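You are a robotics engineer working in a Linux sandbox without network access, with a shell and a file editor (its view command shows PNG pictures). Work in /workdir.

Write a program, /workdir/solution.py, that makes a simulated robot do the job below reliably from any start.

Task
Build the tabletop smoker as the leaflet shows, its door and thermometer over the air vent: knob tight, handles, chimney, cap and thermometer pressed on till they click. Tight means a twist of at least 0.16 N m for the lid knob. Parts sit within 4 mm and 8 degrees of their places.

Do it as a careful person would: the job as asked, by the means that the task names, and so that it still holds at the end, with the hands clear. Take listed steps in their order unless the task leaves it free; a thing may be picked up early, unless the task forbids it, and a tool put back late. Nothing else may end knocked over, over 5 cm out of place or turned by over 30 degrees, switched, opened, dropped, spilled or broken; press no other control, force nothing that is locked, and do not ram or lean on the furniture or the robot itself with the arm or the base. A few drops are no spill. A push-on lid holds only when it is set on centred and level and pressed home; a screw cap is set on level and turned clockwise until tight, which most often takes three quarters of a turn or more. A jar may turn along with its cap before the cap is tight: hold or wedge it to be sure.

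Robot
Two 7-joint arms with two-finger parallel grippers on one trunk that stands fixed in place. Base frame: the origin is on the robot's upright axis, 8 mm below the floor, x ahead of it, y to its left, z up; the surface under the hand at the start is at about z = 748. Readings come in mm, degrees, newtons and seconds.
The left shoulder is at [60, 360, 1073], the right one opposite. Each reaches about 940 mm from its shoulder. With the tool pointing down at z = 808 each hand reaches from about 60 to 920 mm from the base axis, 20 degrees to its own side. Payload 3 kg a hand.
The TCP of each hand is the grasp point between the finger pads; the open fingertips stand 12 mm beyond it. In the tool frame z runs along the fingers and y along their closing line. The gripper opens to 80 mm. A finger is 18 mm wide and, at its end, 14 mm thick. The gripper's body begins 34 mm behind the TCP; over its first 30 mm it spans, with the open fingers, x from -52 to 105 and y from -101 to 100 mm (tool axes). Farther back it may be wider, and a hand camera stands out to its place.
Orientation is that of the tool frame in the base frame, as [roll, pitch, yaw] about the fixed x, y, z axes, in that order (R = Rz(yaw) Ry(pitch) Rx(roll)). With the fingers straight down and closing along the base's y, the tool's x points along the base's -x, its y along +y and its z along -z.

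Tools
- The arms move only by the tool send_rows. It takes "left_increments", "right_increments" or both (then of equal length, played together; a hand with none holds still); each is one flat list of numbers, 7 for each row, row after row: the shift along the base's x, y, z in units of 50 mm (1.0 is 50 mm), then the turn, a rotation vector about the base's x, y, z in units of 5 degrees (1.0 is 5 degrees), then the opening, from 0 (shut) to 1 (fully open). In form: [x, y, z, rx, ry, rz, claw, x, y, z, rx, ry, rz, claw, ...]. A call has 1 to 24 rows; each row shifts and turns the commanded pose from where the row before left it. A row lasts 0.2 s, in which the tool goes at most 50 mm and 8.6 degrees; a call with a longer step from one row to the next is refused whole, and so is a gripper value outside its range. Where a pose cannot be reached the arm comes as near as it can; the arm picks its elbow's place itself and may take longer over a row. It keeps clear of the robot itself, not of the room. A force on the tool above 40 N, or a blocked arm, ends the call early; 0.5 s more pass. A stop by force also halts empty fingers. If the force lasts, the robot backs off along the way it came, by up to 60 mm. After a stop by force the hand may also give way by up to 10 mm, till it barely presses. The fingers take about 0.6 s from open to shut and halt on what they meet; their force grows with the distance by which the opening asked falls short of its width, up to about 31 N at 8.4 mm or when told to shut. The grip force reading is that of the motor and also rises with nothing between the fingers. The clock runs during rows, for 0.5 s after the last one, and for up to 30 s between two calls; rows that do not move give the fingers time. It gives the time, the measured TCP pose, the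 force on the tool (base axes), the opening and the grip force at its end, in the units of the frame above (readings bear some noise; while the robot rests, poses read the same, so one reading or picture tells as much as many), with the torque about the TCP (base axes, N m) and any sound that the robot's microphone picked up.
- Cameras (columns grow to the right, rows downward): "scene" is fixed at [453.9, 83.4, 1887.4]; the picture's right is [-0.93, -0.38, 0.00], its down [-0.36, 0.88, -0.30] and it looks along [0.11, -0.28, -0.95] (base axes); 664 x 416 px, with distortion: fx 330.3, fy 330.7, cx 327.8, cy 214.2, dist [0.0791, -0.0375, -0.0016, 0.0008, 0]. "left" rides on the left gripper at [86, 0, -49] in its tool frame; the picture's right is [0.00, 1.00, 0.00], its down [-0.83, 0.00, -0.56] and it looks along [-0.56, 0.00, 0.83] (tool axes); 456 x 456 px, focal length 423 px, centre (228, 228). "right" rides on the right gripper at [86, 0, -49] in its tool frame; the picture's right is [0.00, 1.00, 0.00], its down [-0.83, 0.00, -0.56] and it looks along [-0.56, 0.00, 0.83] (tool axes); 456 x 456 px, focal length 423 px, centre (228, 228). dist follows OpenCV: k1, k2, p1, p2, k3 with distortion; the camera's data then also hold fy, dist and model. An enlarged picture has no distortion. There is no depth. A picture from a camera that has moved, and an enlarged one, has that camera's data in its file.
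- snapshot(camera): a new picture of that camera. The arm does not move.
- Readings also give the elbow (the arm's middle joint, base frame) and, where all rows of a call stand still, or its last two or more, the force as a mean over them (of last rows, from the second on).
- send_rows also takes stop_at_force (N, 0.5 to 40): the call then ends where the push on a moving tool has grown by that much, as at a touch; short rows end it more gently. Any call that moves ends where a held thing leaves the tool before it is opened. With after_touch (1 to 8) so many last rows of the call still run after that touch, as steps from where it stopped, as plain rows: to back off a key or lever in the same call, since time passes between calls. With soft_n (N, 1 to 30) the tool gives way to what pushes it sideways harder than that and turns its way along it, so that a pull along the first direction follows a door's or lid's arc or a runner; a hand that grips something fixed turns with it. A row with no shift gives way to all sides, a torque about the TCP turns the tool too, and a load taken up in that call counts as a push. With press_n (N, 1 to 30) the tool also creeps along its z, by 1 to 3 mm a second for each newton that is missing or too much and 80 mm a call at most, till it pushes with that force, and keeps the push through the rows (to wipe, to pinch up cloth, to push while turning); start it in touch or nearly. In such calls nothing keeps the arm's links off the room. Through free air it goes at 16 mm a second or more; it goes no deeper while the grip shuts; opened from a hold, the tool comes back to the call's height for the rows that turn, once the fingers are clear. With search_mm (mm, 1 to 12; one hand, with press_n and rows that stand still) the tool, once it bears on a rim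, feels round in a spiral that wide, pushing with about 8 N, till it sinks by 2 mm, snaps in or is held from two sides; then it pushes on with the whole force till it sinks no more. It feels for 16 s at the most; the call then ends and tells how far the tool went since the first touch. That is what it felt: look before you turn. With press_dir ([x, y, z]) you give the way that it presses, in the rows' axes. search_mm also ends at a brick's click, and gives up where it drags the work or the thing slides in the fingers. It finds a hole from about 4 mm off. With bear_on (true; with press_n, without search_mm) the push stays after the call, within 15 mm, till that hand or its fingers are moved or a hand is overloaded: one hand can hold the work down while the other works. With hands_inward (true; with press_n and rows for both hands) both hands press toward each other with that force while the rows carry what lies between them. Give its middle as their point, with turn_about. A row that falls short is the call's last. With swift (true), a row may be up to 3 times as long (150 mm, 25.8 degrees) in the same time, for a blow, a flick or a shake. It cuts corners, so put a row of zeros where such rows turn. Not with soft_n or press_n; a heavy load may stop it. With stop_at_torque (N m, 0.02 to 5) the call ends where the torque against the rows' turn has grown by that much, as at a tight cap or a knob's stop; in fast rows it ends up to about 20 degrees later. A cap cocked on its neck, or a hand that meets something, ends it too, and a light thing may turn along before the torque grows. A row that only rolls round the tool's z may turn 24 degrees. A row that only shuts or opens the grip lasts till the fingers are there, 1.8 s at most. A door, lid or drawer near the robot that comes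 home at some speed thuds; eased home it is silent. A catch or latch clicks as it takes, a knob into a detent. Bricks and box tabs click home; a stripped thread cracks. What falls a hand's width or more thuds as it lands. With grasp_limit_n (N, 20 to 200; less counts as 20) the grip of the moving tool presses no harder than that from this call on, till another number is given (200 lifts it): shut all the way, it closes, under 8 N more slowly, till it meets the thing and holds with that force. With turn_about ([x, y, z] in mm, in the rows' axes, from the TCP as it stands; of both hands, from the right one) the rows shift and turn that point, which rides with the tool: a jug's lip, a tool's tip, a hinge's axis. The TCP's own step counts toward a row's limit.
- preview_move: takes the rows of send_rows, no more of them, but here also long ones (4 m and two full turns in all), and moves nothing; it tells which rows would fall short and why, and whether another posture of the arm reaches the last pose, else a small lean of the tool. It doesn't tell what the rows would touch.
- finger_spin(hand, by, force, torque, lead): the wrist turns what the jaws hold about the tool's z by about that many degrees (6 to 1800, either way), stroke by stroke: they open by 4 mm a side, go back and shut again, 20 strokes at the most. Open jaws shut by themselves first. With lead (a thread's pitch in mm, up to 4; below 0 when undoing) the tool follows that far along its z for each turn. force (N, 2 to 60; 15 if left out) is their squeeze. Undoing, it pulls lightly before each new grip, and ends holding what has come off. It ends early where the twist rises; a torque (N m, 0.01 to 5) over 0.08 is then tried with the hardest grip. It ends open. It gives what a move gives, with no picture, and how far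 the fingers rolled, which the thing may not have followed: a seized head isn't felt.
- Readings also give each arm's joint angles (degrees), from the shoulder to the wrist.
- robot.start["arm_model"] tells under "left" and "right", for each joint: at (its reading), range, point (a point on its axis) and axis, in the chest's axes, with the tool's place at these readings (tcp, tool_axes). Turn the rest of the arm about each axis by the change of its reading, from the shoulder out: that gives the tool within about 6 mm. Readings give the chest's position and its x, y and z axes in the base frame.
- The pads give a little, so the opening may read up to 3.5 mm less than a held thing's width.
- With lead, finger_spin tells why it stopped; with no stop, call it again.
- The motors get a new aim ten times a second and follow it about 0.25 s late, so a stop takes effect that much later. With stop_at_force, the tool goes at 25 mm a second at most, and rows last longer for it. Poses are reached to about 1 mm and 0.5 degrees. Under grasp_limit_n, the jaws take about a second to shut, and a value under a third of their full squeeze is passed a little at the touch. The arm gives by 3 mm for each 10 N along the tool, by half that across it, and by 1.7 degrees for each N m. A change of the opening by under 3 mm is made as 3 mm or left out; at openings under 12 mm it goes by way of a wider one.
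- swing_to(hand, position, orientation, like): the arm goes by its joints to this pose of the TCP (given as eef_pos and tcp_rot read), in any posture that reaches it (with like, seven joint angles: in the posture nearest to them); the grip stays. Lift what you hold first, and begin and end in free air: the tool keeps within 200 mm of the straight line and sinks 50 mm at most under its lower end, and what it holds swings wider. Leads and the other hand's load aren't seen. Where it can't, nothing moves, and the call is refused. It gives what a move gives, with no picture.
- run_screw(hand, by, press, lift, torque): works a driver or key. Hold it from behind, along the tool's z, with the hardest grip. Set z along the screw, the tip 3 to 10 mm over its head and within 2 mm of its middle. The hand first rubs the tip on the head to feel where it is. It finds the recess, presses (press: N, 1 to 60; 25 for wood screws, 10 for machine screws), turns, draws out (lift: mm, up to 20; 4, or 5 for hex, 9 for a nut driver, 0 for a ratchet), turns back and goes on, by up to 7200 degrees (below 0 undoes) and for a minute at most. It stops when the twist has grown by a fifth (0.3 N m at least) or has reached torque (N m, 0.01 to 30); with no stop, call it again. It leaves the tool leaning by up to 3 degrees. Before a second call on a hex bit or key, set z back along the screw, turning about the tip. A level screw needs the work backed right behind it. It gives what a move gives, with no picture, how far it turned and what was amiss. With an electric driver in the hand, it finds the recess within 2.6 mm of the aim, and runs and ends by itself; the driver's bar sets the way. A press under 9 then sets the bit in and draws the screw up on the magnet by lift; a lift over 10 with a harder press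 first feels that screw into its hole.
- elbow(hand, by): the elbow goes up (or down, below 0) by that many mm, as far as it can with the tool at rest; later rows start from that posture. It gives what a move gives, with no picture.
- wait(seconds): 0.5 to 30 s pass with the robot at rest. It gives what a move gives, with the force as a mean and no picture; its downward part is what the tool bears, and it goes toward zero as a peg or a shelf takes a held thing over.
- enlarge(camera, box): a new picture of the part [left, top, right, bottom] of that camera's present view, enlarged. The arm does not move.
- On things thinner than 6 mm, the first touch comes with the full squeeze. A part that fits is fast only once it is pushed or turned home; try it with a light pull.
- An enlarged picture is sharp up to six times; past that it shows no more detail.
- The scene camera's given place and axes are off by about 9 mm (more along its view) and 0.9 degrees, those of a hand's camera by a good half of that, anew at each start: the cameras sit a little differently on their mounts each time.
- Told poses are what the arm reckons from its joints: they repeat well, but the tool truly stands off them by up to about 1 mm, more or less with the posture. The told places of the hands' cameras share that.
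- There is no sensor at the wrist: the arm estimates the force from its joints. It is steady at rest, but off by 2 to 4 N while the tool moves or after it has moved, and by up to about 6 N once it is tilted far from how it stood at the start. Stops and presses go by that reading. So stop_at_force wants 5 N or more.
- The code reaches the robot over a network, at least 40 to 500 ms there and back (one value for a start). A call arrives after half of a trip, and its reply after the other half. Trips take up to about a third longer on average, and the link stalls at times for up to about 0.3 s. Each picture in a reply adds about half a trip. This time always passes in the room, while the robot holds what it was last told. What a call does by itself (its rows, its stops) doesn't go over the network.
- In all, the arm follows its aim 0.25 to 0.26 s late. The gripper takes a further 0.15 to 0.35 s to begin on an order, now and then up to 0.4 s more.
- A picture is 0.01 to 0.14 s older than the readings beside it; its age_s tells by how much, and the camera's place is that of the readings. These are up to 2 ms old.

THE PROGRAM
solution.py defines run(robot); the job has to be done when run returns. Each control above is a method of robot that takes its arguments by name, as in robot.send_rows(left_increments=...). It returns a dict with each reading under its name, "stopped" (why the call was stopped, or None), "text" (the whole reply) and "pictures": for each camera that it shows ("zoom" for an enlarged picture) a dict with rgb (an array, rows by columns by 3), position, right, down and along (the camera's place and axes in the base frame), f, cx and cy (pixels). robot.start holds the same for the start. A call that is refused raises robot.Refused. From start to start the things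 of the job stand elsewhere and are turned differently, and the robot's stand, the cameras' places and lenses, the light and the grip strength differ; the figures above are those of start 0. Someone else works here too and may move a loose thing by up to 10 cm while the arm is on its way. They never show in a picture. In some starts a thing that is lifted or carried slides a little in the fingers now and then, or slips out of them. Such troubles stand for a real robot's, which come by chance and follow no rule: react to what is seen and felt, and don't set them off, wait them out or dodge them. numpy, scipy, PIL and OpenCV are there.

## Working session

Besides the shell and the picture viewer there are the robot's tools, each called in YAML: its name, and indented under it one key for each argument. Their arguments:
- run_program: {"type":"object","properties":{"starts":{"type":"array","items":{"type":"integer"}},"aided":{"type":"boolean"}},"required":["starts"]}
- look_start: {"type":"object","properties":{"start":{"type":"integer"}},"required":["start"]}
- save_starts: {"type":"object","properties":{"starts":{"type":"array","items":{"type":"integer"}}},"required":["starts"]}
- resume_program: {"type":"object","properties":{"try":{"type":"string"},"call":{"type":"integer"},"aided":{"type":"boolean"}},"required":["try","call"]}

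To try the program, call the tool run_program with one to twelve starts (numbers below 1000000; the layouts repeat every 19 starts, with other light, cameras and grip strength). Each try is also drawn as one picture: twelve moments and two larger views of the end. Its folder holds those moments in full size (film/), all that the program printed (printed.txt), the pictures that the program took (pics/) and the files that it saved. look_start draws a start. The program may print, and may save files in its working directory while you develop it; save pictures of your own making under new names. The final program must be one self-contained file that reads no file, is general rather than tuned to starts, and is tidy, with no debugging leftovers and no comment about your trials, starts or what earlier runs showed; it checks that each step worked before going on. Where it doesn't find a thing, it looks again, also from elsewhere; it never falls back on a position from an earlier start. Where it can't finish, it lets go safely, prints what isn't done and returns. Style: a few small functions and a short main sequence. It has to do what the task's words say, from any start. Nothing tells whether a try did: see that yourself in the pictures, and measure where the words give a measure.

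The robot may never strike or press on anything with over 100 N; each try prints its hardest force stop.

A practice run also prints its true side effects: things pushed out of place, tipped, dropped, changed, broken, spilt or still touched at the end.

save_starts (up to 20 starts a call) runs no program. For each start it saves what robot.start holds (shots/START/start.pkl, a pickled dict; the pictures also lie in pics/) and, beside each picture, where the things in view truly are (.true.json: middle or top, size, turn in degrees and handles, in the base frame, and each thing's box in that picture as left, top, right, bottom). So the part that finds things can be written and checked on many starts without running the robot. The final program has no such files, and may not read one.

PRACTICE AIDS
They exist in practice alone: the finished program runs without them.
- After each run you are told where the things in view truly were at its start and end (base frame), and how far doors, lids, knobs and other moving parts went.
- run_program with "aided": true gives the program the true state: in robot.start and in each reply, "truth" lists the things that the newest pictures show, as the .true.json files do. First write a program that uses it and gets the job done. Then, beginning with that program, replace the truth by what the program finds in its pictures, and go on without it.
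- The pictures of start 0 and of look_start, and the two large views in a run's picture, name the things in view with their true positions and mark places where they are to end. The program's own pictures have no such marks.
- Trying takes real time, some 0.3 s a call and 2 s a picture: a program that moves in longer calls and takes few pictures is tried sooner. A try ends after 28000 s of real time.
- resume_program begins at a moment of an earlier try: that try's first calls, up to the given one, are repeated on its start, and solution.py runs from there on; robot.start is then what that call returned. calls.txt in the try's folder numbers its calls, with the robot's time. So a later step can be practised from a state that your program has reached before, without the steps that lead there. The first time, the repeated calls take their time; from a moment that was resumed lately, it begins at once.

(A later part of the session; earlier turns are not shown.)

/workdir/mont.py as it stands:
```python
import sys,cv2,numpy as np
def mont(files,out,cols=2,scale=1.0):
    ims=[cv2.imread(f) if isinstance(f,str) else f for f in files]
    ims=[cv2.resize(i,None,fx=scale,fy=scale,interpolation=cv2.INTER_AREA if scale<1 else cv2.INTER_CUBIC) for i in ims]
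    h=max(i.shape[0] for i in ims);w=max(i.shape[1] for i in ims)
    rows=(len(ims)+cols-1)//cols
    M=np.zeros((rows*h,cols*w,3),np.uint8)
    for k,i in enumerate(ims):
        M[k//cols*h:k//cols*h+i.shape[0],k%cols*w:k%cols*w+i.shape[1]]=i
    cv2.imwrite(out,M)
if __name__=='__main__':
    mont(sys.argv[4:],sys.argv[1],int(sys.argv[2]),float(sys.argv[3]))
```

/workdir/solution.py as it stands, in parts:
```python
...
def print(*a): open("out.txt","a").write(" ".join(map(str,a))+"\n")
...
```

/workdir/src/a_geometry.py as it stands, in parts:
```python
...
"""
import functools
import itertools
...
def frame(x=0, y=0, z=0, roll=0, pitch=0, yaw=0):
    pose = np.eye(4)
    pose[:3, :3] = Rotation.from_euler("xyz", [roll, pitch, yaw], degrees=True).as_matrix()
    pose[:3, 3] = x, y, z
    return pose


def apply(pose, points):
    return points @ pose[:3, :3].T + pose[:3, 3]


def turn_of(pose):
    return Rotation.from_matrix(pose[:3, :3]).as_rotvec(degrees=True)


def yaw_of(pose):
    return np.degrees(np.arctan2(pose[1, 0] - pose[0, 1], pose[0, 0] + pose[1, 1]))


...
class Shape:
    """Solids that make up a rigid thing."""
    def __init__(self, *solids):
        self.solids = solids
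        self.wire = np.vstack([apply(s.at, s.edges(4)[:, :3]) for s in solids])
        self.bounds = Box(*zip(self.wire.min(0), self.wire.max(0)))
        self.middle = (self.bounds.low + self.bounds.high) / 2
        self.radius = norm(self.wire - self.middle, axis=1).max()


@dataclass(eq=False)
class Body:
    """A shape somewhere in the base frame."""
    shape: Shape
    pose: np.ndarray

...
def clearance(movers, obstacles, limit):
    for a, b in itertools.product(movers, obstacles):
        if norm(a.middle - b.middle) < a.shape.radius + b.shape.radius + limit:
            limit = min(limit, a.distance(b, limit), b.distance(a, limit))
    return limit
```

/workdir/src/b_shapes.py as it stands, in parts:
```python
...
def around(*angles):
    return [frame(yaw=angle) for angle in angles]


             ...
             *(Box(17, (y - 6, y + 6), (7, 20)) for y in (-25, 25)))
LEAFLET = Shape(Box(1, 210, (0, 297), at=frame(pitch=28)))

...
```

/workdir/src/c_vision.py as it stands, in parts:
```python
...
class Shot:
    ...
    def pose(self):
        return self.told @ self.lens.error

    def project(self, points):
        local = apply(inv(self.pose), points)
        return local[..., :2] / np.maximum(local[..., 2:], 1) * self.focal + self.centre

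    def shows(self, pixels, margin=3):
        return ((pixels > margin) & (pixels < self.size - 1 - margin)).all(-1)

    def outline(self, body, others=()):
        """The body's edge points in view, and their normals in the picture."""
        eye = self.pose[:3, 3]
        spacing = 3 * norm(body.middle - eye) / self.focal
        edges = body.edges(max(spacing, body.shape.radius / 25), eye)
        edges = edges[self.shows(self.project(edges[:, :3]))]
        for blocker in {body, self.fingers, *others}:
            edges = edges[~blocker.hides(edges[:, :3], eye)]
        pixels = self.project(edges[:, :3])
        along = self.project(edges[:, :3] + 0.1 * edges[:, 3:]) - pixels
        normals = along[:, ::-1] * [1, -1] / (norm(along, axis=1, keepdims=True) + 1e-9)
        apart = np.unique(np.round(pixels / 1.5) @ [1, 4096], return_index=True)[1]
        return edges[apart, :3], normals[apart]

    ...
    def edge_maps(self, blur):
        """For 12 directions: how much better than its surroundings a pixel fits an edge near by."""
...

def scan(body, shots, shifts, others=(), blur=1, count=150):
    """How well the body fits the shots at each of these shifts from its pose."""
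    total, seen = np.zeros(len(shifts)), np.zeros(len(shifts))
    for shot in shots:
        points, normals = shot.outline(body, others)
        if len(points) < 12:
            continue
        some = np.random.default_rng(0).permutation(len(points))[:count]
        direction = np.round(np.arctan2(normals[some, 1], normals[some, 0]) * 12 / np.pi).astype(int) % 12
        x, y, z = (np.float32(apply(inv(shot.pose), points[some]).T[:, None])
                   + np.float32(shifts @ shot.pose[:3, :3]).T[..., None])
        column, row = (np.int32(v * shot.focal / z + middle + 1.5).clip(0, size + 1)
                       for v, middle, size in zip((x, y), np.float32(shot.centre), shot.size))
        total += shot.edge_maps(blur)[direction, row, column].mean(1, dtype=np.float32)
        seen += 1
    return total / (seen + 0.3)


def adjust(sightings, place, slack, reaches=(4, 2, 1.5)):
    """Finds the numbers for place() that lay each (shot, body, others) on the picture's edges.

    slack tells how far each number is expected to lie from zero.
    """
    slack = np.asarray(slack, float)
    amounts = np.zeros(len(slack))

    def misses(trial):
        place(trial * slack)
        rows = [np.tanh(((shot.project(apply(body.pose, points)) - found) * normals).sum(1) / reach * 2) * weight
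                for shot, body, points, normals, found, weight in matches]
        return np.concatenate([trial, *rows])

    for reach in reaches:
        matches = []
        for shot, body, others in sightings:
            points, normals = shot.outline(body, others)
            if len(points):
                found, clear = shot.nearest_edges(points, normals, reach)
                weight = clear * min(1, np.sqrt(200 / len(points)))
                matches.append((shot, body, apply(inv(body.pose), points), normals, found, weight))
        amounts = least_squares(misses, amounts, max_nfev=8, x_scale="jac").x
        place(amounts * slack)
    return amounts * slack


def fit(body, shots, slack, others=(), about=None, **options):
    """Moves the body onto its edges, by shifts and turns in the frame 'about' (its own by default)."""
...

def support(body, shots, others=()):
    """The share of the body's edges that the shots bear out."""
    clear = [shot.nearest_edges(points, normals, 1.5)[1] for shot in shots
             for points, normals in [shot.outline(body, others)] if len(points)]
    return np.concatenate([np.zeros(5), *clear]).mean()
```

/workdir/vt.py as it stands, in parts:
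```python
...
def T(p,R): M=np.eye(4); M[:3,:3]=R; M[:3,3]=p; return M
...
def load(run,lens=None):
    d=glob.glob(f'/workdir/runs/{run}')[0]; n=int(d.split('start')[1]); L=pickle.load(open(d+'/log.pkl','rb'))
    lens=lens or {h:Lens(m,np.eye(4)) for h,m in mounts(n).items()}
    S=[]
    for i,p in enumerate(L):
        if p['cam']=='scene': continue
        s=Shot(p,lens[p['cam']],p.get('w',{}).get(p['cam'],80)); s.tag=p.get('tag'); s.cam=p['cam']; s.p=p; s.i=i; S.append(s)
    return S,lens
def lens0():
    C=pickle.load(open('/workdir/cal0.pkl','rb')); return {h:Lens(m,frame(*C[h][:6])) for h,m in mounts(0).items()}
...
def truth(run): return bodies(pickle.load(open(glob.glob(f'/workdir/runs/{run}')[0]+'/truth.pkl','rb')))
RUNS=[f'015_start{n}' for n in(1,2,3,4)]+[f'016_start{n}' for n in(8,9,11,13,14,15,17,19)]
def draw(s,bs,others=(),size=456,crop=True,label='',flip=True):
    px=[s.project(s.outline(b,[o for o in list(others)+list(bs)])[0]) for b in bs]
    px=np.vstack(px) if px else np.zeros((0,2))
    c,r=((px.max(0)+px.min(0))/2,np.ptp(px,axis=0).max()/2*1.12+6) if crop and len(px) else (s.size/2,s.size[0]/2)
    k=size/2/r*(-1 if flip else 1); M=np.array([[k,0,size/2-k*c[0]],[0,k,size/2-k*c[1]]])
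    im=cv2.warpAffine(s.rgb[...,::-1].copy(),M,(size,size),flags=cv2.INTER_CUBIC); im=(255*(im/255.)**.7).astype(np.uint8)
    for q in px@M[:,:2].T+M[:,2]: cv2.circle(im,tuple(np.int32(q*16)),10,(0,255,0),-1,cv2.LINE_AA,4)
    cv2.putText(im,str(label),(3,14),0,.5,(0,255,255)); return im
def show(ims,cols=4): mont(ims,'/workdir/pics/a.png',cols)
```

View /workdir/pics/a.png

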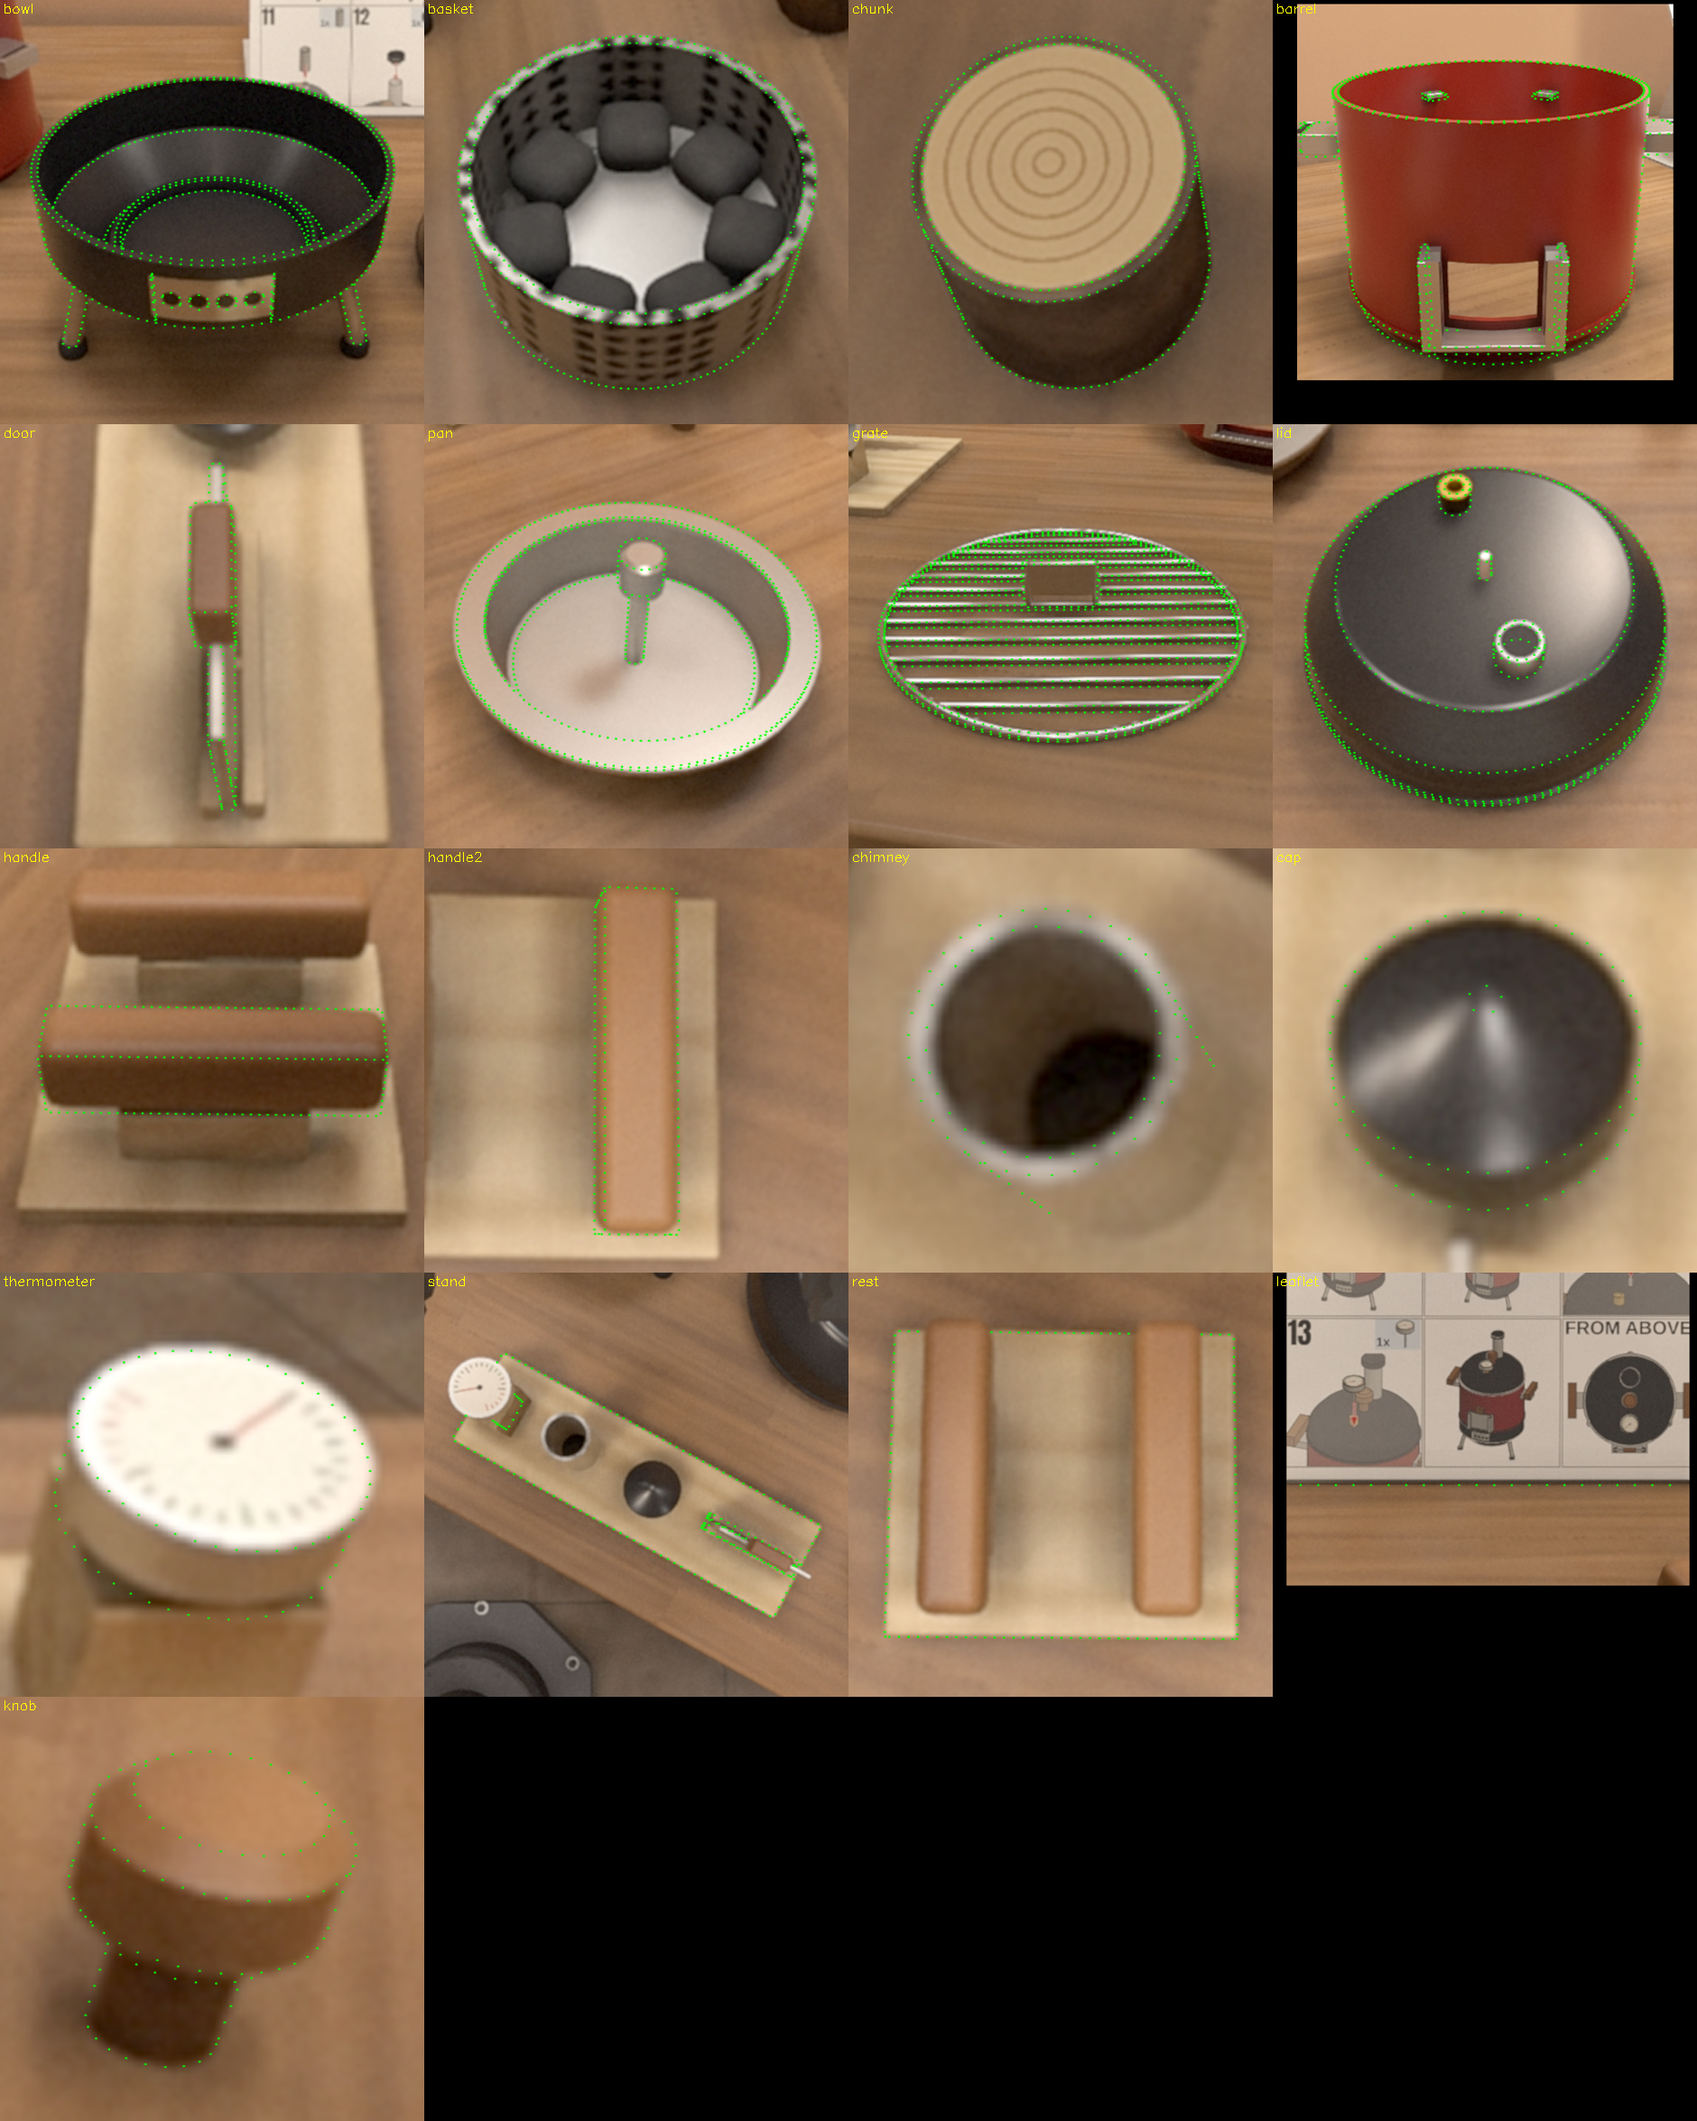

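```bash
cd /workdir && cat > t2.py <<'EOF'
from vt import *
for r in RUNS[:2]:
    S,l=load(r)
    for s in S[:14]:
        m=inv(T(*s.p['tools'][s.cam]))@s.told; print(s.cam,round(yaw_of(s.fingers.pose@frame(pitch=180))),m[:3,3],turn_of(m),s.p['w'][s.cam])
print(turn_of(frame(roll=-34.2,yaw=90)),turn_of(frame(roll=-34.3,yaw=90)))
EOF
python3 t2.py
```

```text
left 15 [ 85.96  -0.54 -48.28] [-26.82 -26.82  87.04] 80.1
left 0 [ 85.77  -0.32 -48.5 ] [-26.78 -26.72  87.08] 80.1
left -10 [ 86.12  -0.42 -48.5 ] [-26.79 -26.81  87.12] 80.1
left 80 [ 85.74  -0.46 -48.55] [-26.78 -26.77  87.08] 80.1
left 0 [ 86.01  -0.21 -48.44] [-26.76 -26.75  87.07] 80.1
left -90 [ 86.02  -0.42 -48.33] [-26.75 -26.8   87.12] 80.1
left 180 [ 86.15  -0.74 -48.35] [-26.85 -26.8   87.08] 80.1
right -15 [ 85.83  -0.6  -49.41] [-26.77 -26.8   87.12] 80.1
right 0 [ 85.76  -0.64 -49.64] [-26.77 -26.79  87.07] 80.1
right 10 [ 85.96  -0.54 -49.64] [-26.79 -26.72  87.1 ] 80.1
right -80 [ 86.01  -0.91 -49.25] [-26.72 -26.78  87.04] 80.1
right 0 [ 85.66  -0.66 -49.27] [-26.78 -26.8   87.04] 80.1
right 90 [ 85.72  -0.46 -49.5 ] [-26.79 -26.83  87.04] 80.1
right -180 [ 85.85  -0.56 -49.72] [-26.85 -26.81  87.07] 80.1
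left 15 [ 86.05  -0.49 -48.34] [-26.78 -26.88  87.1 ] 79.9
left 0 [ 86.11  -0.57 -48.09] [-26.81 -26.89  87.06] 79.9
left -10 [ 85.8   -0.61 -48.38] [-26.77 -26.89  87.06] 79.9
left 80 [ 85.46  -0.44 -48.39] [-26.76 -26.76  87.1 ] 79.9
left 0 [ 85.83  -0.46 -48.57] [-26.82 -26.79  87.13] 79.9
left -90 [ 85.78  -0.17 -48.27] [-26.84 -26.79  87.08] 79.9
left 180 [ 85.64  -0.44 -48.23] [-26.86 -26.78  87.09] 79.9
right -15 [ 85.69  -0.52 -49.13] [-26.83 -26.79  87.05] 79.9
right 0 [ 85.96  -0.9  -49.38] [-26.85 -26.82  87.03] 79.9
right 10 [ 85.83  -0.48 -49.51] [-26.78 -26.89  87.1 ] 79.9
right -80 [ 85.92  -0.54 -49.22] [-26.81 -26.79  87.06] 79.9
right 0 [ 85.88  -0.9  -49.31] [-26.75 -26.87  87.08] 79.9
right 90 [ 85.9   -0.7  -49.57] [-26.77 -26.83  87.05] 79.9
right -180 [ 85.68  -0.76 -49.59] [-26.85 -26.73  87.07] 79.9
[-26.79 -26.79  87.08] [-26.87 -26.87  87.06]
```

```bash
cd /workdir && cat > t2.py <<'EOF'
from vt import *
ims=[]
l=lens0(); S=load('006*',l)[0]; S2=load('003*',l)[0]
for V in [[s for s in S if s.cam=='right' and s.tag in(t,)] for t in('knob','thermo','handle')]+[[s for s in S2 if s.cam==h] for h in('left','right')]:
    lens=V[0].lens; e=lens.error.copy()
    def place(a): lens.error=e@frame(*a)
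    a=adjust([(s,s.fingers,()) for s in V],place,[3,3,3],reaches=(5,3,2)); print(V[0].cam,len(V),lens.mount[:3,:3]@a,support(V[0].fingers,V[:1]))
    im=draw(V[0],[V[0].fingers],size=800,crop=False); ims.append(im[:200]); lens.error=e
show(ims,2)
EOF
python3 t2.py
```

```text
right 1 [ 0.82  0.57 -0.41] 0.5487206837686219
right 1 [ 0.66  0.64 -0.33] 0.5324555670655354
right 1 [ 0.84  0.58 -0.45] 0.49985803270297907Traceback (most recent call last):
  File "/workdir/t2.py", line 5, in <module>
    lens=V[0].lens; e=lens.error.copy()
         ~^^^
IndexError: list index out of range
```

View /workdir/pics/a.png

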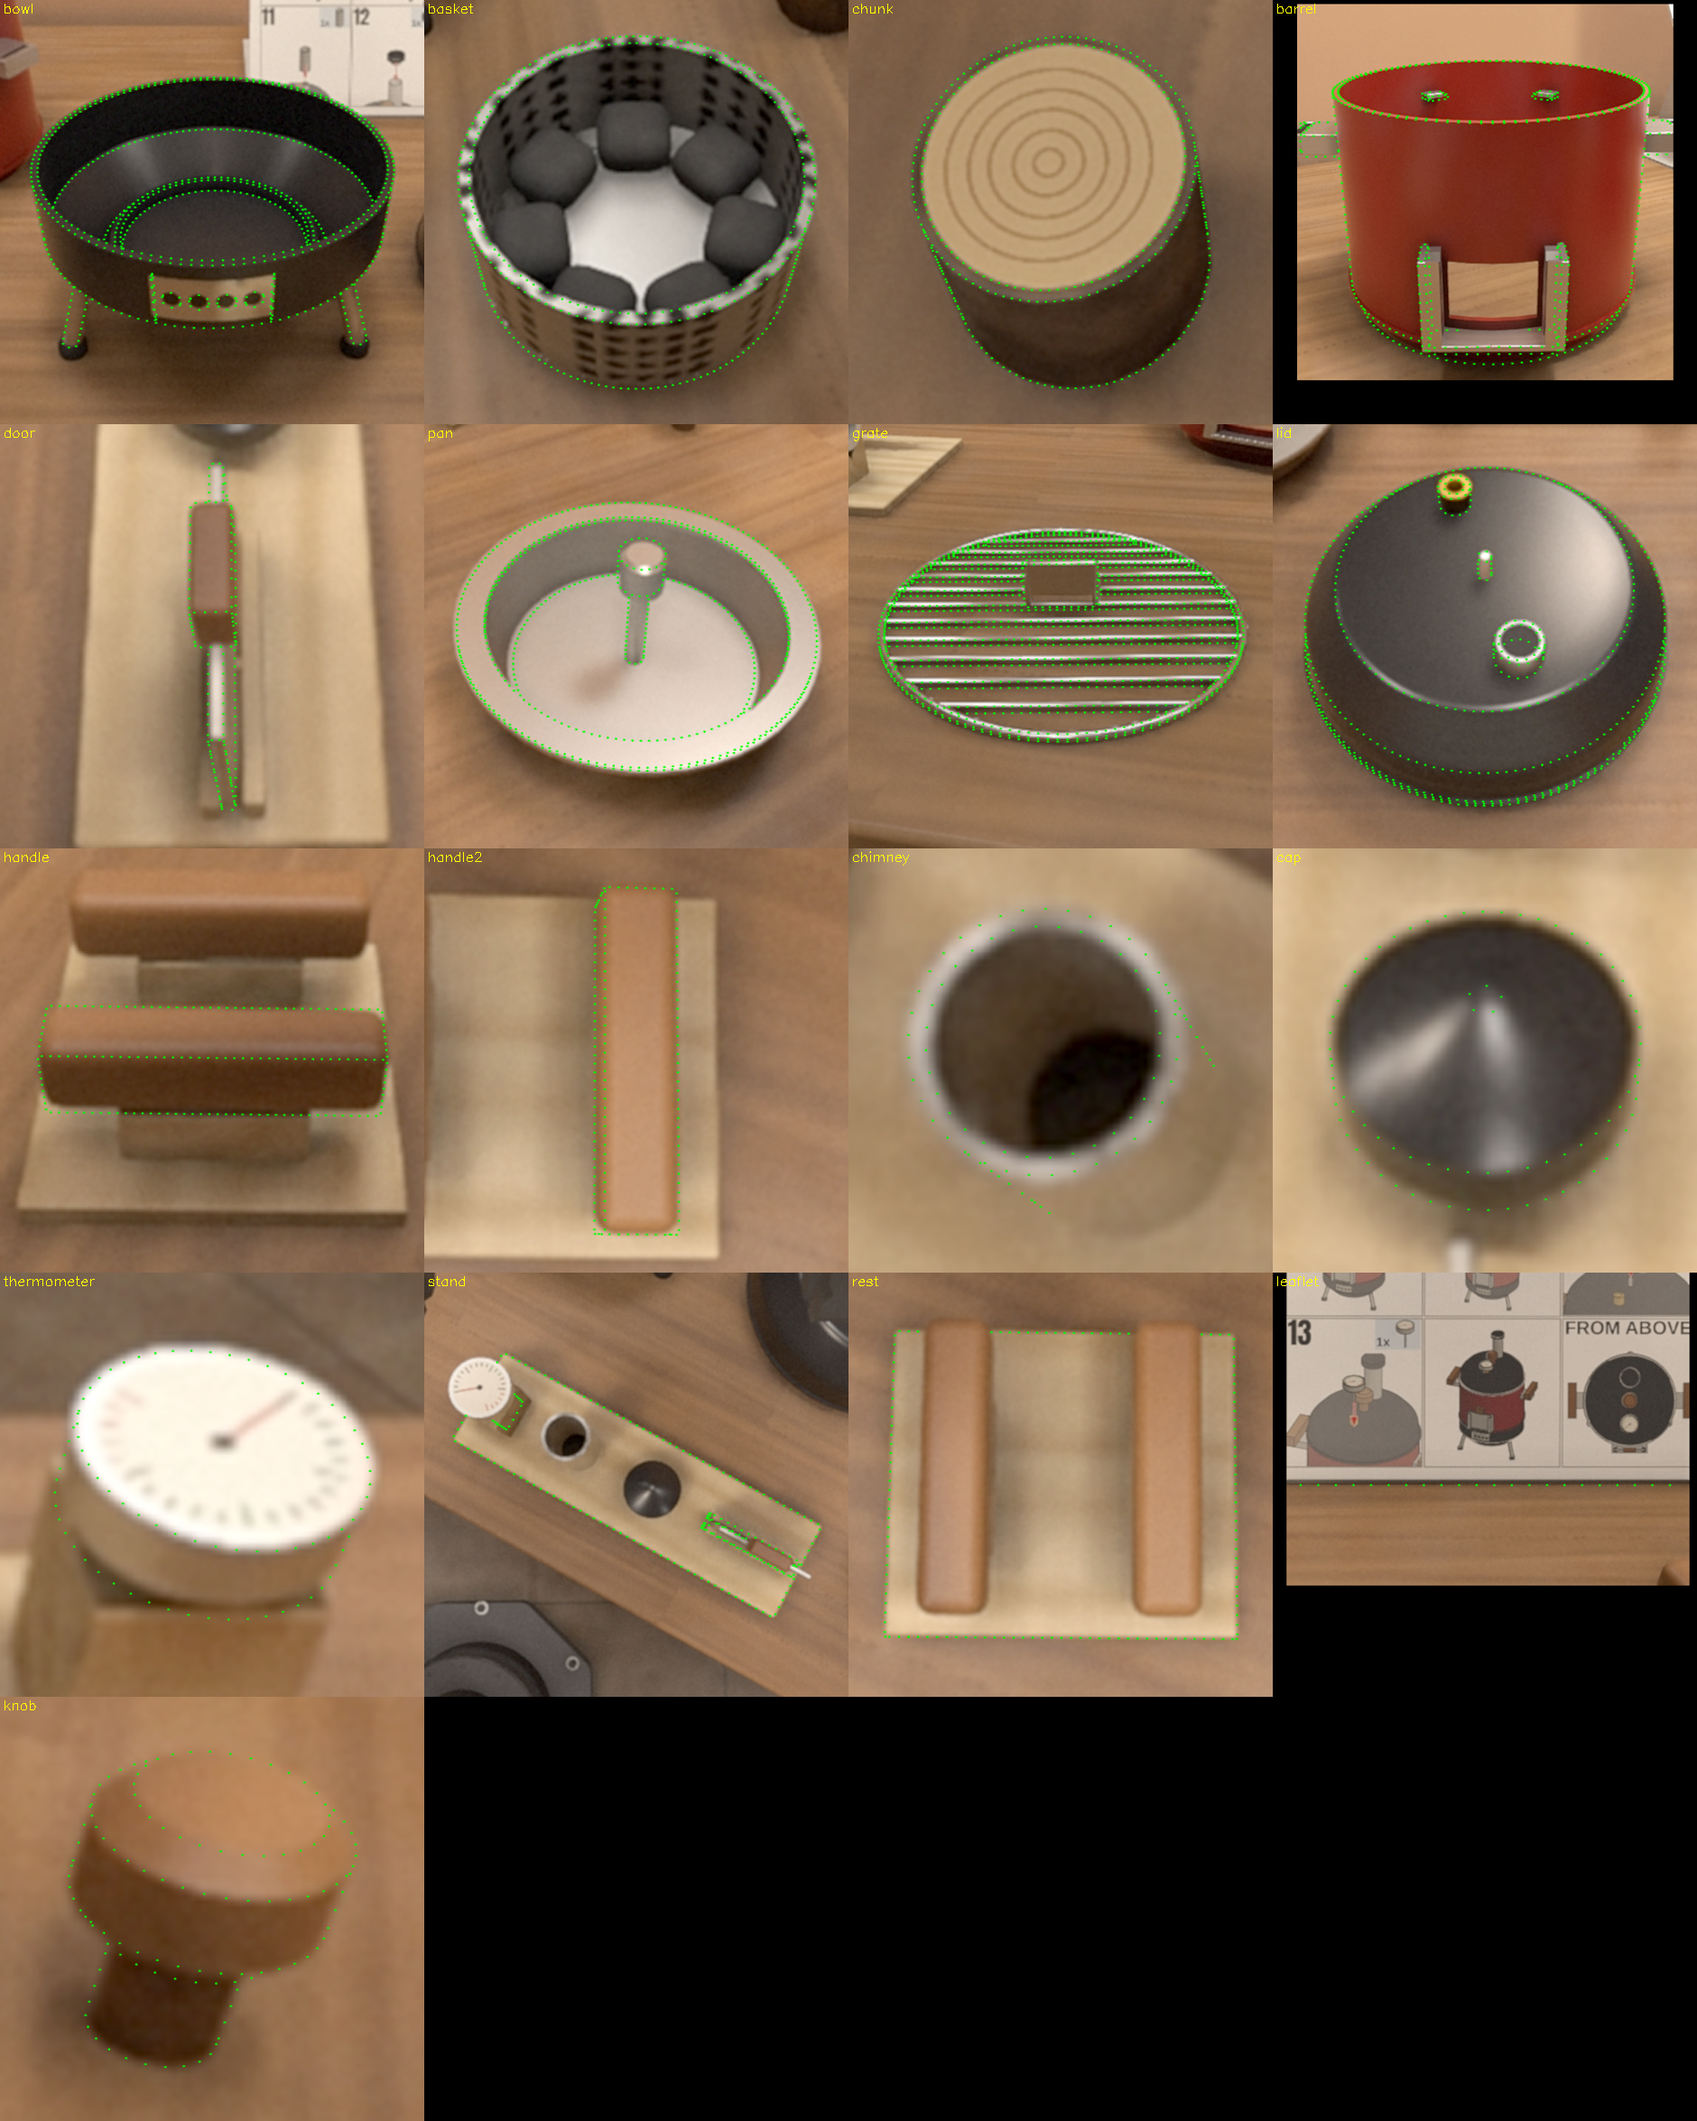

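```bash
cd /workdir
python3 - <<'EOF'
import re
p='/workdir/src/b_shapes.py'; s=open(p).read()
s=s.replace("frame(pitch=28)","frame(pitch=30)")
open(p,'w').write(s)
EOF
cat >> src/c_vision.py <<'EOF'


def crossing(first, second, pixels):
    """Where the rays through paired pixels of two shots meet, and by how much they miss."""
    a, b = (np.c_[(p - shot.centre) / shot.focal, np.ones(len(p))] @ shot.pose[:3, :3].T
            for shot, p in zip((first, second), pixels))
    base, across = second.pose[:3, 3] - first.pose[:3, 3], np.cross(a, b)
    depth = (np.cross(base, b) * across).sum(1) / (across ** 2).sum(1)
    return first.pose[:3, 3] + depth[:, None] * a, across @ base / norm(across, axis=1)


def common_spots(shots, table):
    """Pairs of shots with the pixels of spots on or over the table that both show."""
    sift = cv2.SIFT_create(1500, contrastThreshold=0.01, enable_precise_upscale=True)
    spots, pairs = {}, []
    for shot in shots:
        grey = np.uint8(16 * np.sqrt(np.float32(cv2.cvtColor(shot.rgb, cv2.COLOR_RGB2GRAY))))
        keys, looks = sift.detectAndCompute(grey, None)
        if len(keys) > 1:
            spots[shot] = np.array([key.pt for key in keys]), np.sqrt(looks / looks.sum(1, keepdims=True))
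    for a, b in itertools.combinations(spots, 2):
        twins = np.array([(best.queryIdx, best.trainIdx)
                          for best, second in cv2.BFMatcher().knnMatch(spots[a][1], spots[b][1], k=2)
                          if best.distance < 0.75 * second.distance], int).reshape(-1, 2)
        pixels = np.array([spots[a][0][twins[:, 0]], spots[b][0][twins[:, 1]]])
        points, miss = crossing(a, b, pixels)
        good = (abs(miss) < 35) & (abs(points[:, 2] - table - 40) < 100)
        if good.sum() >= 6:
            pairs.append((a, b, pixels[:, good]))
    return pairs


def align_lenses(shots, lenses, table):
    """Corrects the lenses till the shots agree with each other. Gives the table's height."""
    pairs = common_spots(shots, table)

    def misses(amounts):
        for lens, own in zip(lenses, amounts.reshape(-1, 6)):
            lens.error = frame(*own * LENS_SLACK)
        return np.concatenate([amounts / 3] + [miss * min(1, np.sqrt(30 / len(miss)))
                                               for miss in (crossing(*pair)[1] for pair in pairs)])

    amounts = np.zeros(6 * len(lenses))
    for scale in (8, 2, 0.7):
        amounts = least_squares(misses, amounts, loss="cauchy", f_scale=scale).x
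    misses(amounts)
    points, miss = (np.concatenate(part) for part in zip(*(crossing(*pair) for pair in pairs)))
    heights = points[(abs(miss) < 1.5) & (abs(points[:, 2] - table) < 35), 2]
    return heights[np.exp(-((heights - heights[:, None]) / 2) ** 2).sum(1).argmax()]


LENS_SLACK = np.array([6, 6, 6, 0.6, 0.6, 0.6])
EOF
cat > t2.py <<'EOF'
from vt import *
print(cv2.__version__)
C={}
for r in RUNS:
    A,l=load(r); S=A[:14]; W=truth(r); t=time.time(); Z=W['bowl'].pose[2,3]
    P=common_spots(S,740); z=align_lenses(S,list(l.values()),740)
    e0={h:l[h].error.copy() for h in l}
    # reference: joint model fit with all pictures
    B=[W[k] for k in('bowl','barrel','basket','lid','pan','stand','rest','chunk','cap','chimney')]; P0=[b.pose.copy() for b in B]
    def place(a):
        for k,h in enumerate(l): l[h].error=e0[h]@frame(*a[6*k:6*k+6])
        for b,p,v in zip(B,P0,a[13:].reshape(-1,3)): b.pose=p@frame(v[0],v[1],a[12],yaw=v[2])
    a=adjust([(s,b,W.values()) for s in A for b in B if s.shows(s.project(b.middle),-30)],place,[*LENS_SLACK]*2+[3]+[3,3,3]*len(B),reaches=(4,3,2,1.5))
    C[r]=dict(err={h:l[h].error.copy() for h in l},W={k:b.pose for k,b in W.items()},Z=Z+a[12])
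    fin=[]
    for h in l:
        e=l[h].error.copy()
        def pl(a): l[h].error=e@frame(*a)
        fin.append(l[h].mount[:3,:3]@adjust([(s,s.fingers,()) for s in A if s.cam==h],pl,[3,3,3],reaches=(8,5,3,2))+l[h].mount[:3,3]-[85.85,-.55,-48.4 if h=='left' else -49.4])
    print(r[4:],len(P),sum(p[2].shape[1] for p in P),'dz %.1f %.1f'%(z-Z,a[12]),a[:12].round(1),'fing',np.round(fin,1).tolist(),'max',max(abs(e0[h][:3,3]).max() for h in l).round(),max(abs(turn_of(e0[h])).max() for h in l).round(1),round(time.time()-t))
pickle.dump(C,open('cal.pkl','wb'))
EOF
python3 t2.py
```

```text
4.12.0
start1 42 1058 dz 4.6 0.7 [-0.  -0.5  2.9  0.  -0.  -0.   0.8 -0.5  1.1 -0.  -0.1 -0.1] fing [[0.1, 0.4, 1.1], [-0.4, -0.4, 0.6]] max 10.0 0.5 11
start2 36 843 dz 0.7 -0.1 [ 0.4 -0.2 -0.5 -0.  -0.  -0.1 -0.6  0.3 -1.   0.   0.1 -0.1] fing [[0.4, 0.3, -0.0], [-0.3, -0.3, -0.5]] max 5.0 0.6 11
start3 45 1002 dz 0.3 0.2 [ 1.   0.9 -1.7  0.  -0.1  0.   1.1 -0.7 -0.3 -0.1 -0.1 -0. ] fing [[1.7, -0.5, -0.6], [0.2, -0.4, -0.1]] max 8.0 0.5 10
start4 48 1344 dz 1.9 0.7 [ 0.6 -0.2  0.3 -0.  -0.  -0.1 -0.1  0.2 -0.5 -0.  -0.  -0. ] fing [[0.2, -0.4, 0.0], [-0.2, 0.0, 0.3]] max 3.0 0.4 10
start8 35 730 dz 7.6 -0.7 [-1.9 -1.1  3.2  0.1  0.3  0.4 -0.9 -3.6  8.8 -0.   0.1 -0. ] fing [[2.5, -0.2, -1.6], [-0.2, 0.7, 0.0]] max 6.0 0.5 11
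start9 46 1180 dz -4.8 -0.5 [ 0.6  2.  -5.7 -0.  -0.1  0.   0.6  2.9 -4.8  0.1 -0.1 -0. ] fing [[0.5, -0.3, -0.3], [0.9, -0.5, -0.2]] max 11.0 0.5 10
start11 40 1523 dz 1.6 -1.7 [ 0.4 -1.1  2.6  0.  -0.  -0.1  0.1  0.   1.3  0.  -0.   0. ] fing [[1.0, -0.7, -1.3], [-0.2, 0.5, -0.5]] max 5.0 0.5 10
start13 42 1215 dz 6.7 -0.3 [-2.2  0.8  3.4  0.2  0.3  0.3 -0.3 -1.8  6.   0.1  0.   0.1] fing [[1.5, -0.7, -1.4], [0.3, -0.0, 0.3]] max 4.0 1.0 9
start14 35 877 dz -2.1 -0.3 [ 1.7  1.  -1.9  0.1 -0.1  0.1  0.9  1.  -1.8  0.1 -0.1  0. ] fing [[-0.8, -0.8, -0.4], [-1.3, -0.7, 1.2]] max 13.0 0.6 9
start15 39 1311 dz -0.3 1.2 [ 0.7 -0.9 -0.4 -0.1 -0.  -0.1  0.5  1.1 -1.6  0.  -0.1  0. ] fing [[0.3, -0.7, 1.0], [0.3, -0.2, 0.3]] max 4.0 0.5 10
start17 39 769 dz -2.4 1.1 [ 0.7  2.2 -2.5  0.1  0.  -0.1 -1.2  3.  -5.9  0.1  0.1  0. ] fing [[0.4, 0.2, 0.4], [0.8, 1.2, 0.3]] max 13.0 0.6 11
start19 43 1147 dz -5.6 0.1 [ 2.1 -0.8 -4.8 -0.3 -0.2 -0.1  0.1  2.9 -6.9  0.  -0.   0. ] fing [[0.9, -0.6, -2.9], [0.5, -0.1, 0.3]] max 8.0 0.8 8
```

```bash
cd /workdir && python3 - <<'EOF'
p='/workdir/src/c_vision.py'; s=open(p).read()
a=s.index("def scan("); b=s.index("def adjust(")
s=s[:a]+'''def grid(step, *spans):
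    """Shifts that fill a box about zero."""
    axes = [step * np.arange(-(span // step), span // step + 1) for span in (*spans, 0)[:3]]
    return np.stack(np.meshgrid(*axes), -1).reshape(-1, 3)


def scan(body, shots, shifts, others=(), blur=1, count=150):
    """Tries the body at these shifts from its pose. Gives the best score and the body there."""
    total, seen = np.zeros(len(shifts)), count / 3
    for shot in shots:
        points, normals = shot.outline(body, others)
        some = np.random.default_rng(0).permutation(len(points))[:count]
        direction = np.round(np.arctan2(normals[some, 1], normals[some, 0]) * 12 / np.pi).astype(int) % 12
        x, y, z = (np.float32(apply(inv(shot.pose), points[some]).T[:, None])
                   + np.float32(shifts @ shot.pose[:3, :3]).T[..., None])
        column, row = (np.int32(v * shot.focal / z + middle + 1.5).clip(0, size + 1)
                       for v, middle, size in zip((x, y), np.float32(shot.centre), shot.size))
        total += shot.edge_maps(blur)[direction, row, column].sum(1, dtype=np.float32)
        seen += len(some)
    return total.max() / seen, Body(body.shape, frame(*shifts[total.argmax()]) @ body.pose)


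def best(scored, count=1):
    return sorted(scored, key=lambda entry: -entry[0])[:count]


def search(shape, poses, span, shots, others=()):
    """Looks for the shape within a span of each pose. Gives the best score and the body found."""
    rough = [scan(Body(shape, pose), shots, grid(3, span, span), others, blur=2, count=90) for pose in poses]
    found = []
    for _, body in best(rough, 8):
        body = scan(body, shots, grid(1, 5, 5), others)[1]
        fit(body, shots, FLAT, others, about=frame(*body.middle))
        found.append(scan(body, shots, grid(1, 0, 0), others, count=300))
    return best(found, 8)


FLAT = [3, 3, 0.3, 0.1, 0.1, 8]  # the slack of a thing that stands at a known height


'''+s[b:]
s=s.replace('''        eye = self.pose[:3, 3]
        spacing = 3 * norm(body.middle - eye) / self.focal
        edges = body.edges(max(spacing, body.shape.radius / 25), eye)
''','''        eye = self.pose[:3, 3]
        pixel = norm(body.middle - eye) / self.focal
        if not self.shows(self.project(body.middle), -1.5 * body.shape.radius / pixel):
            return np.zeros((0, 3)), np.zeros((0, 2))
        edges = body.edges(max(3 * pixel, body.shape.radius / 50), eye)
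''')
s=s.replace('''    pairs = common_spots(shots, table)

    def misses(amounts):
        for lens, own in zip(lenses, amounts.reshape(-1, 6)):
            lens.error = frame(*own * LENS_SLACK)
''','''    for lens in lenses:
        centre_on_fingers([shot for shot in shots if shot.lens is lens])
    pairs, rough = common_spots(shots, table), [lens.error for lens in lenses]

    def misses(amounts):
        for lens, error, own in zip(lenses, rough, amounts.reshape(-1, 6)):
            lens.error = error @ frame(*own * LENS_SLACK)
''').replace("amounts / 3]","amounts]").replace("[6, 6, 6, 0.6","[0.7, 0.7, 0.7, 0.6")
s=s.replace('''def align_lenses(''','''def centre_on_fingers(shots):
    """Shifts the lens of these shots to where it sees the fingers as it does."""
    shifts = [(inv(shot.pose) @ (shot.fingers.pose - scan(shot.fingers, [shot], grid(1, 18, 18, 18), blur=2)[1].pose))[:3, 3]
              for shot in shots]
    shots[0].lens.error = frame(*np.median(shifts, axis=0))


def align_lenses(''')
s=s.replace("for blocker in {body, self.fingers, *others}:","for blocker in {body, self.fingers, *others}:")
open(p,'w').write(s)
p='/workdir/src/a_geometry.py'; s=open(p).read()
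s=s.replace('''        self.radius = norm(self.wire - self.middle, axis=1).max()
''','''        self.radius = norm(self.wire - self.middle, axis=1).max()

    def solids_at(self, pose):
        solids = [copy.copy(solid) for solid in self.solids]
        for solid in solids:
            solid.at, solid.back = pose @ solid.at, inv(pose @ solid.at)
        return solids
''').replace("import functools","import copy\nimport functools")
open(p,'w').write(s)
EOF
cat > t3.py <<'EOF'
from vt import *
from multiprocessing import Pool
cv2.setNumThreads(1)
C=pickle.load(open('cal.pkl','rb'))
FS=Shape(*STAND.solids,*THERMOMETER.solids_at(frame(0,105,10)),*CHIMNEY.solids_at(frame(0,45,10)),*CAP.solids_at(frame(0,-12,10)),*DOOR.solids_at(frame(0,-88,10)))
FR=Shape(*REST.solids,*HANDLE.solids_at(frame(0,25,7)),*HANDLE.solids_at(frame(0,-25,7)))
def one(r):
    A,l=load(r); S=A[:14]; W=truth(r); t=time.time(); Z=W['bowl'].pose[2,3]
    z=align_lenses(S,list(l.values()),740); out=f'{r[4:]} dz {z-Z:.1f} '+str([(inv(C[r]['err'][h])@l[h].error)[:3,3].round(1).tolist() for h in l])+f' {time.time()-t:.0f}s\n   '
    for k,sh,yaws in [('barrel',BARREL,[0]),('bowl',BOWL,[0]),('lid',LID,[0]),('pan',PAN,[0]),('grate',GRATE,range(-60,61,20)),('basket',BASKET,[0]),('chunk',CHUNK,[0]),('knob',KNOB,[0]),('stand',FS,range(-48,49,6)),('rest',FR,range(-60,61,12))]:
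        t=time.time()
        F=search(sh,[frame(x,y,z,yaw=a) for x in range(320,1050,150) for y in range(-830,700,150) for a in yaws],78,S)
        ref=W[k].pose[:2,3] if k in W else F[0][1].pose[:2,3]
        ok=[s for s,b in F if norm(b.pose[:2,3]-ref)<5]; bad=[(s,b) for s,b in F if norm(b.pose[:2,3]-ref)>=5]
        out+=f"{k} {max(ok+[0]):.2f}/{max([s for s,b in bad]+[0]):.2f} {time.time()-t:.0f}s; "
    return out
with Pool(2) as p:
    for o in p.imap(one,RUNS[:int(sys.argv[1])]): print(o,flush=True)
EOF
OMP_NUM_THREADS=1 OPENBLAS_NUM_THREADS=1 python3 t3.py 2
```

```text
start1 dz 2.8 [[0.1, -0.3, -1.1], [-0.7, -0.6, 0.7]] 4s
   barrel 0.29/0.08 6s; bowl 0.44/0.06 4s; lid 0.38/0.12 3s; pan 0.50/0.10 3s; grate 0.40/0.05 23s; basket 0.43/0.23 2s; chunk 0.61/0.30 2s; knob 0.38/0.26 2s; stand 0.43/0.16 54s; rest 0.44/0.13 21s; 
start2 dz 2.7 [[-0.5, 0.6, -1.5], [0.4, 0.4, -1.0]] 5s
   barrel 0.23/0.08 6s; bowl 0.40/0.08 4s; lid 0.40/0.13 3s; pan 0.51/0.14 3s; grate 0.33/0.07 24s; basket 0.42/0.22 2s; chunk 0.55/0.39 2s; knob 0.38/0.24 1s; stand 0.46/0.16 55s; rest 0.46/0.17 21s; 
```

```bash
cd /workdir && python3 - <<'EOF'
p='/workdir/src/c_vision.py'; s=open(p).read()
a=s.index("def best("); b=s.index("def adjust(")
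s=s[:a]+'''def ranked(scored):
    return sorted(scored, key=lambda entry: -entry[0])


def score(body, shots, others=()):
    return scan(body, shots, np.zeros((1, 3)), others, count=300)[0]


def turned_to_fit(body, shots, others=()):
    """The round body, turned about its axis to where its marks fit best."""
    marks = (Body(body.shape.marks, body.pose @ turn) for turn in around(*range(0, 360, 4)))
    found = ranked(scan(m, shots, np.zeros((1, 3)), others, blur=2, count=300) for m in marks)[0][1]
    return Body(body.shape, found.pose)


def search(shape, poses, span, shots, others=()):
    """Looks for the shape within a span of each pose. Gives the best score and the body found."""
    rough = ranked(scan(Body(shape, pose), shots, grid(4, span, span), others, blur=3, count=90) for pose in poses)
    found = [(0, None)]
    for _, body in rough[:10]:
        body = scan(body, shots, grid(1, 6, 6), others)[1]
        fit(body, shots, STANDING, others, about=frame(*body.pose[:3, 3]))
        if clearance([body], others, 0) > -3:
            found.append((score(body, shots, others), body))
    return ranked(found)[0]


STANDING = [3, 3, 0.3, 0.1, 0.1, 8]  # the slack of a thing that stands at a known height


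'''+s[b:]
a=s.index("def support("); b=s.index("def crossing(")
s=s[:a]+s[b:]
s+='''

def fit_lenses(shots, lenses, bodies, table):
    """Fits the lenses, the table's height and the bodies' places together. Gives the height."""
    errors, poses = [lens.error for lens in lenses], [body.pose for body in bodies]

    def place(amounts):
        for lens, error, own in zip(lenses, errors, amounts[1:13].reshape(-1, 6)):
            lens.error = error @ frame(*own)
        for body, pose, (x, y, yaw) in zip(bodies, poses, amounts[13:].reshape(-1, 3)):
            body.pose = pose @ frame(x, y, amounts[0], yaw=yaw)

    sightings = [(shot, body, bodies) for shot in shots for body in (shot.fingers, *bodies)]
    return table + adjust(sightings, place, [5] + [2, 2, 2, 0.3, 0.3, 0.3] * 2 + [3, 3, 3] * len(bodies), (4, 3, 2, 1.5))[0]
'''
open(p,'w').write(s)
p='/workdir/src/a_geometry.py'; s=open(p).read()
s=s.replace('''    def solids_at(self, pose):''','''    @functools.cached_property
    def marks(self):
        """The same shape with only those edges drawn that tell its turn."""
        solids = self.solids_at(np.eye(4))
        for solid in solids:
            solid.drawn &= isinstance(solid, Box) or (solid.at != np.eye(4)).any()
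        return Shape(*solids)

    def solids_at(self, pose):''')
open(p,'w').write(s)
EOF
cat > t3.py <<'EOF'
from vt import *
from multiprocessing import Pool
cv2.setNumThreads(1)
ON={'stand':[('thermometer',THERMOMETER,frame(0,105,10)),('chimney',CHIMNEY,frame(0,45,10)),('cap',CAP,frame(0,-12,10)),('door',DOOR,frame(0,-88,10))],'rest':[('handle',HANDLE,frame(0,25,7)),('handle2',HANDLE,frame(0,-25,7))]}
def one(r):
    A,l=load(r); S=A[:14]; W=truth(r); t=time.time(); Z=W['bowl'].pose[2,3]
    z=align_lenses(S,list(l.values()),740); F={}; sc={}
    for k,sh,yaws in [('barrel',BARREL,[0]),('bowl',BOWL,[0]),('lid',LID,[0]),('pan',PAN,[0]),('grate',GRATE,range(-60,61,30)),('stand',STAND,range(-48,49,8)),('rest',REST,range(-60,61,15)),('basket',BASKET,[0]),('chunk',CHUNK,[0]),('knob',KNOB,[0])]:
        full=Shape(*sh.solids,*[s for _,p,at in ON.get(k,[]) for s in p.solids_at(at)])
        sc[k],b=search(full,[frame(x,y,z,yaw=a) for x in range(350,1000,200) for y in range(-800,700,200) for a in yaws],104,S,F.values())
        if k in('barrel','bowl','lid'): b=turned_to_fit(b,S,F.values())
        F[k]=Body(sh,b.pose)
        for n,p,at in ON.get(k,[]): F[n]=Body(p,b.pose@at)
    t1=time.time(); z2=fit_lenses(S,list(l.values()),list(F.values()),z)
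    out=f'{r[4:]} dz {z-Z:.1f} {z2-Z:.1f} {t1-t:.0f}+{time.time()-t1:.0f}s '
    E={k:np.r_[(inv(W[k].pose)@b.pose)[:2,3],yaw_of(inv(W[k].pose)@b.pose),sc.get(k,0)] for k,b in F.items() if k in W}
    return out,E,dict(err={h:l[h].error for h in l},W={k:b.pose for k,b in F.items()},Z=z2)
with Pool(2) as p: R=p.map(one,RUNS,1)
pickle.dump({r:x[2] for r,x in zip(RUNS,R)},open('cal.pkl','wb'))
print([x[0] for x in R])
for k in R[0][1]:
    E=np.array([x[1][k] for x in R if k in x[1]]); print(k,len(E),'med',np.median(E,0),'maxdev',abs(E-np.median(E,0)).max(0))
EOF
OMP_NUM_THREADS=1 OPENBLAS_NUM_THREADS=1 python3 t3.py
```

```text
Still running in the background as job /tmp/bash_jobs.1000/bdfc68e92446 (pid 2896).
```

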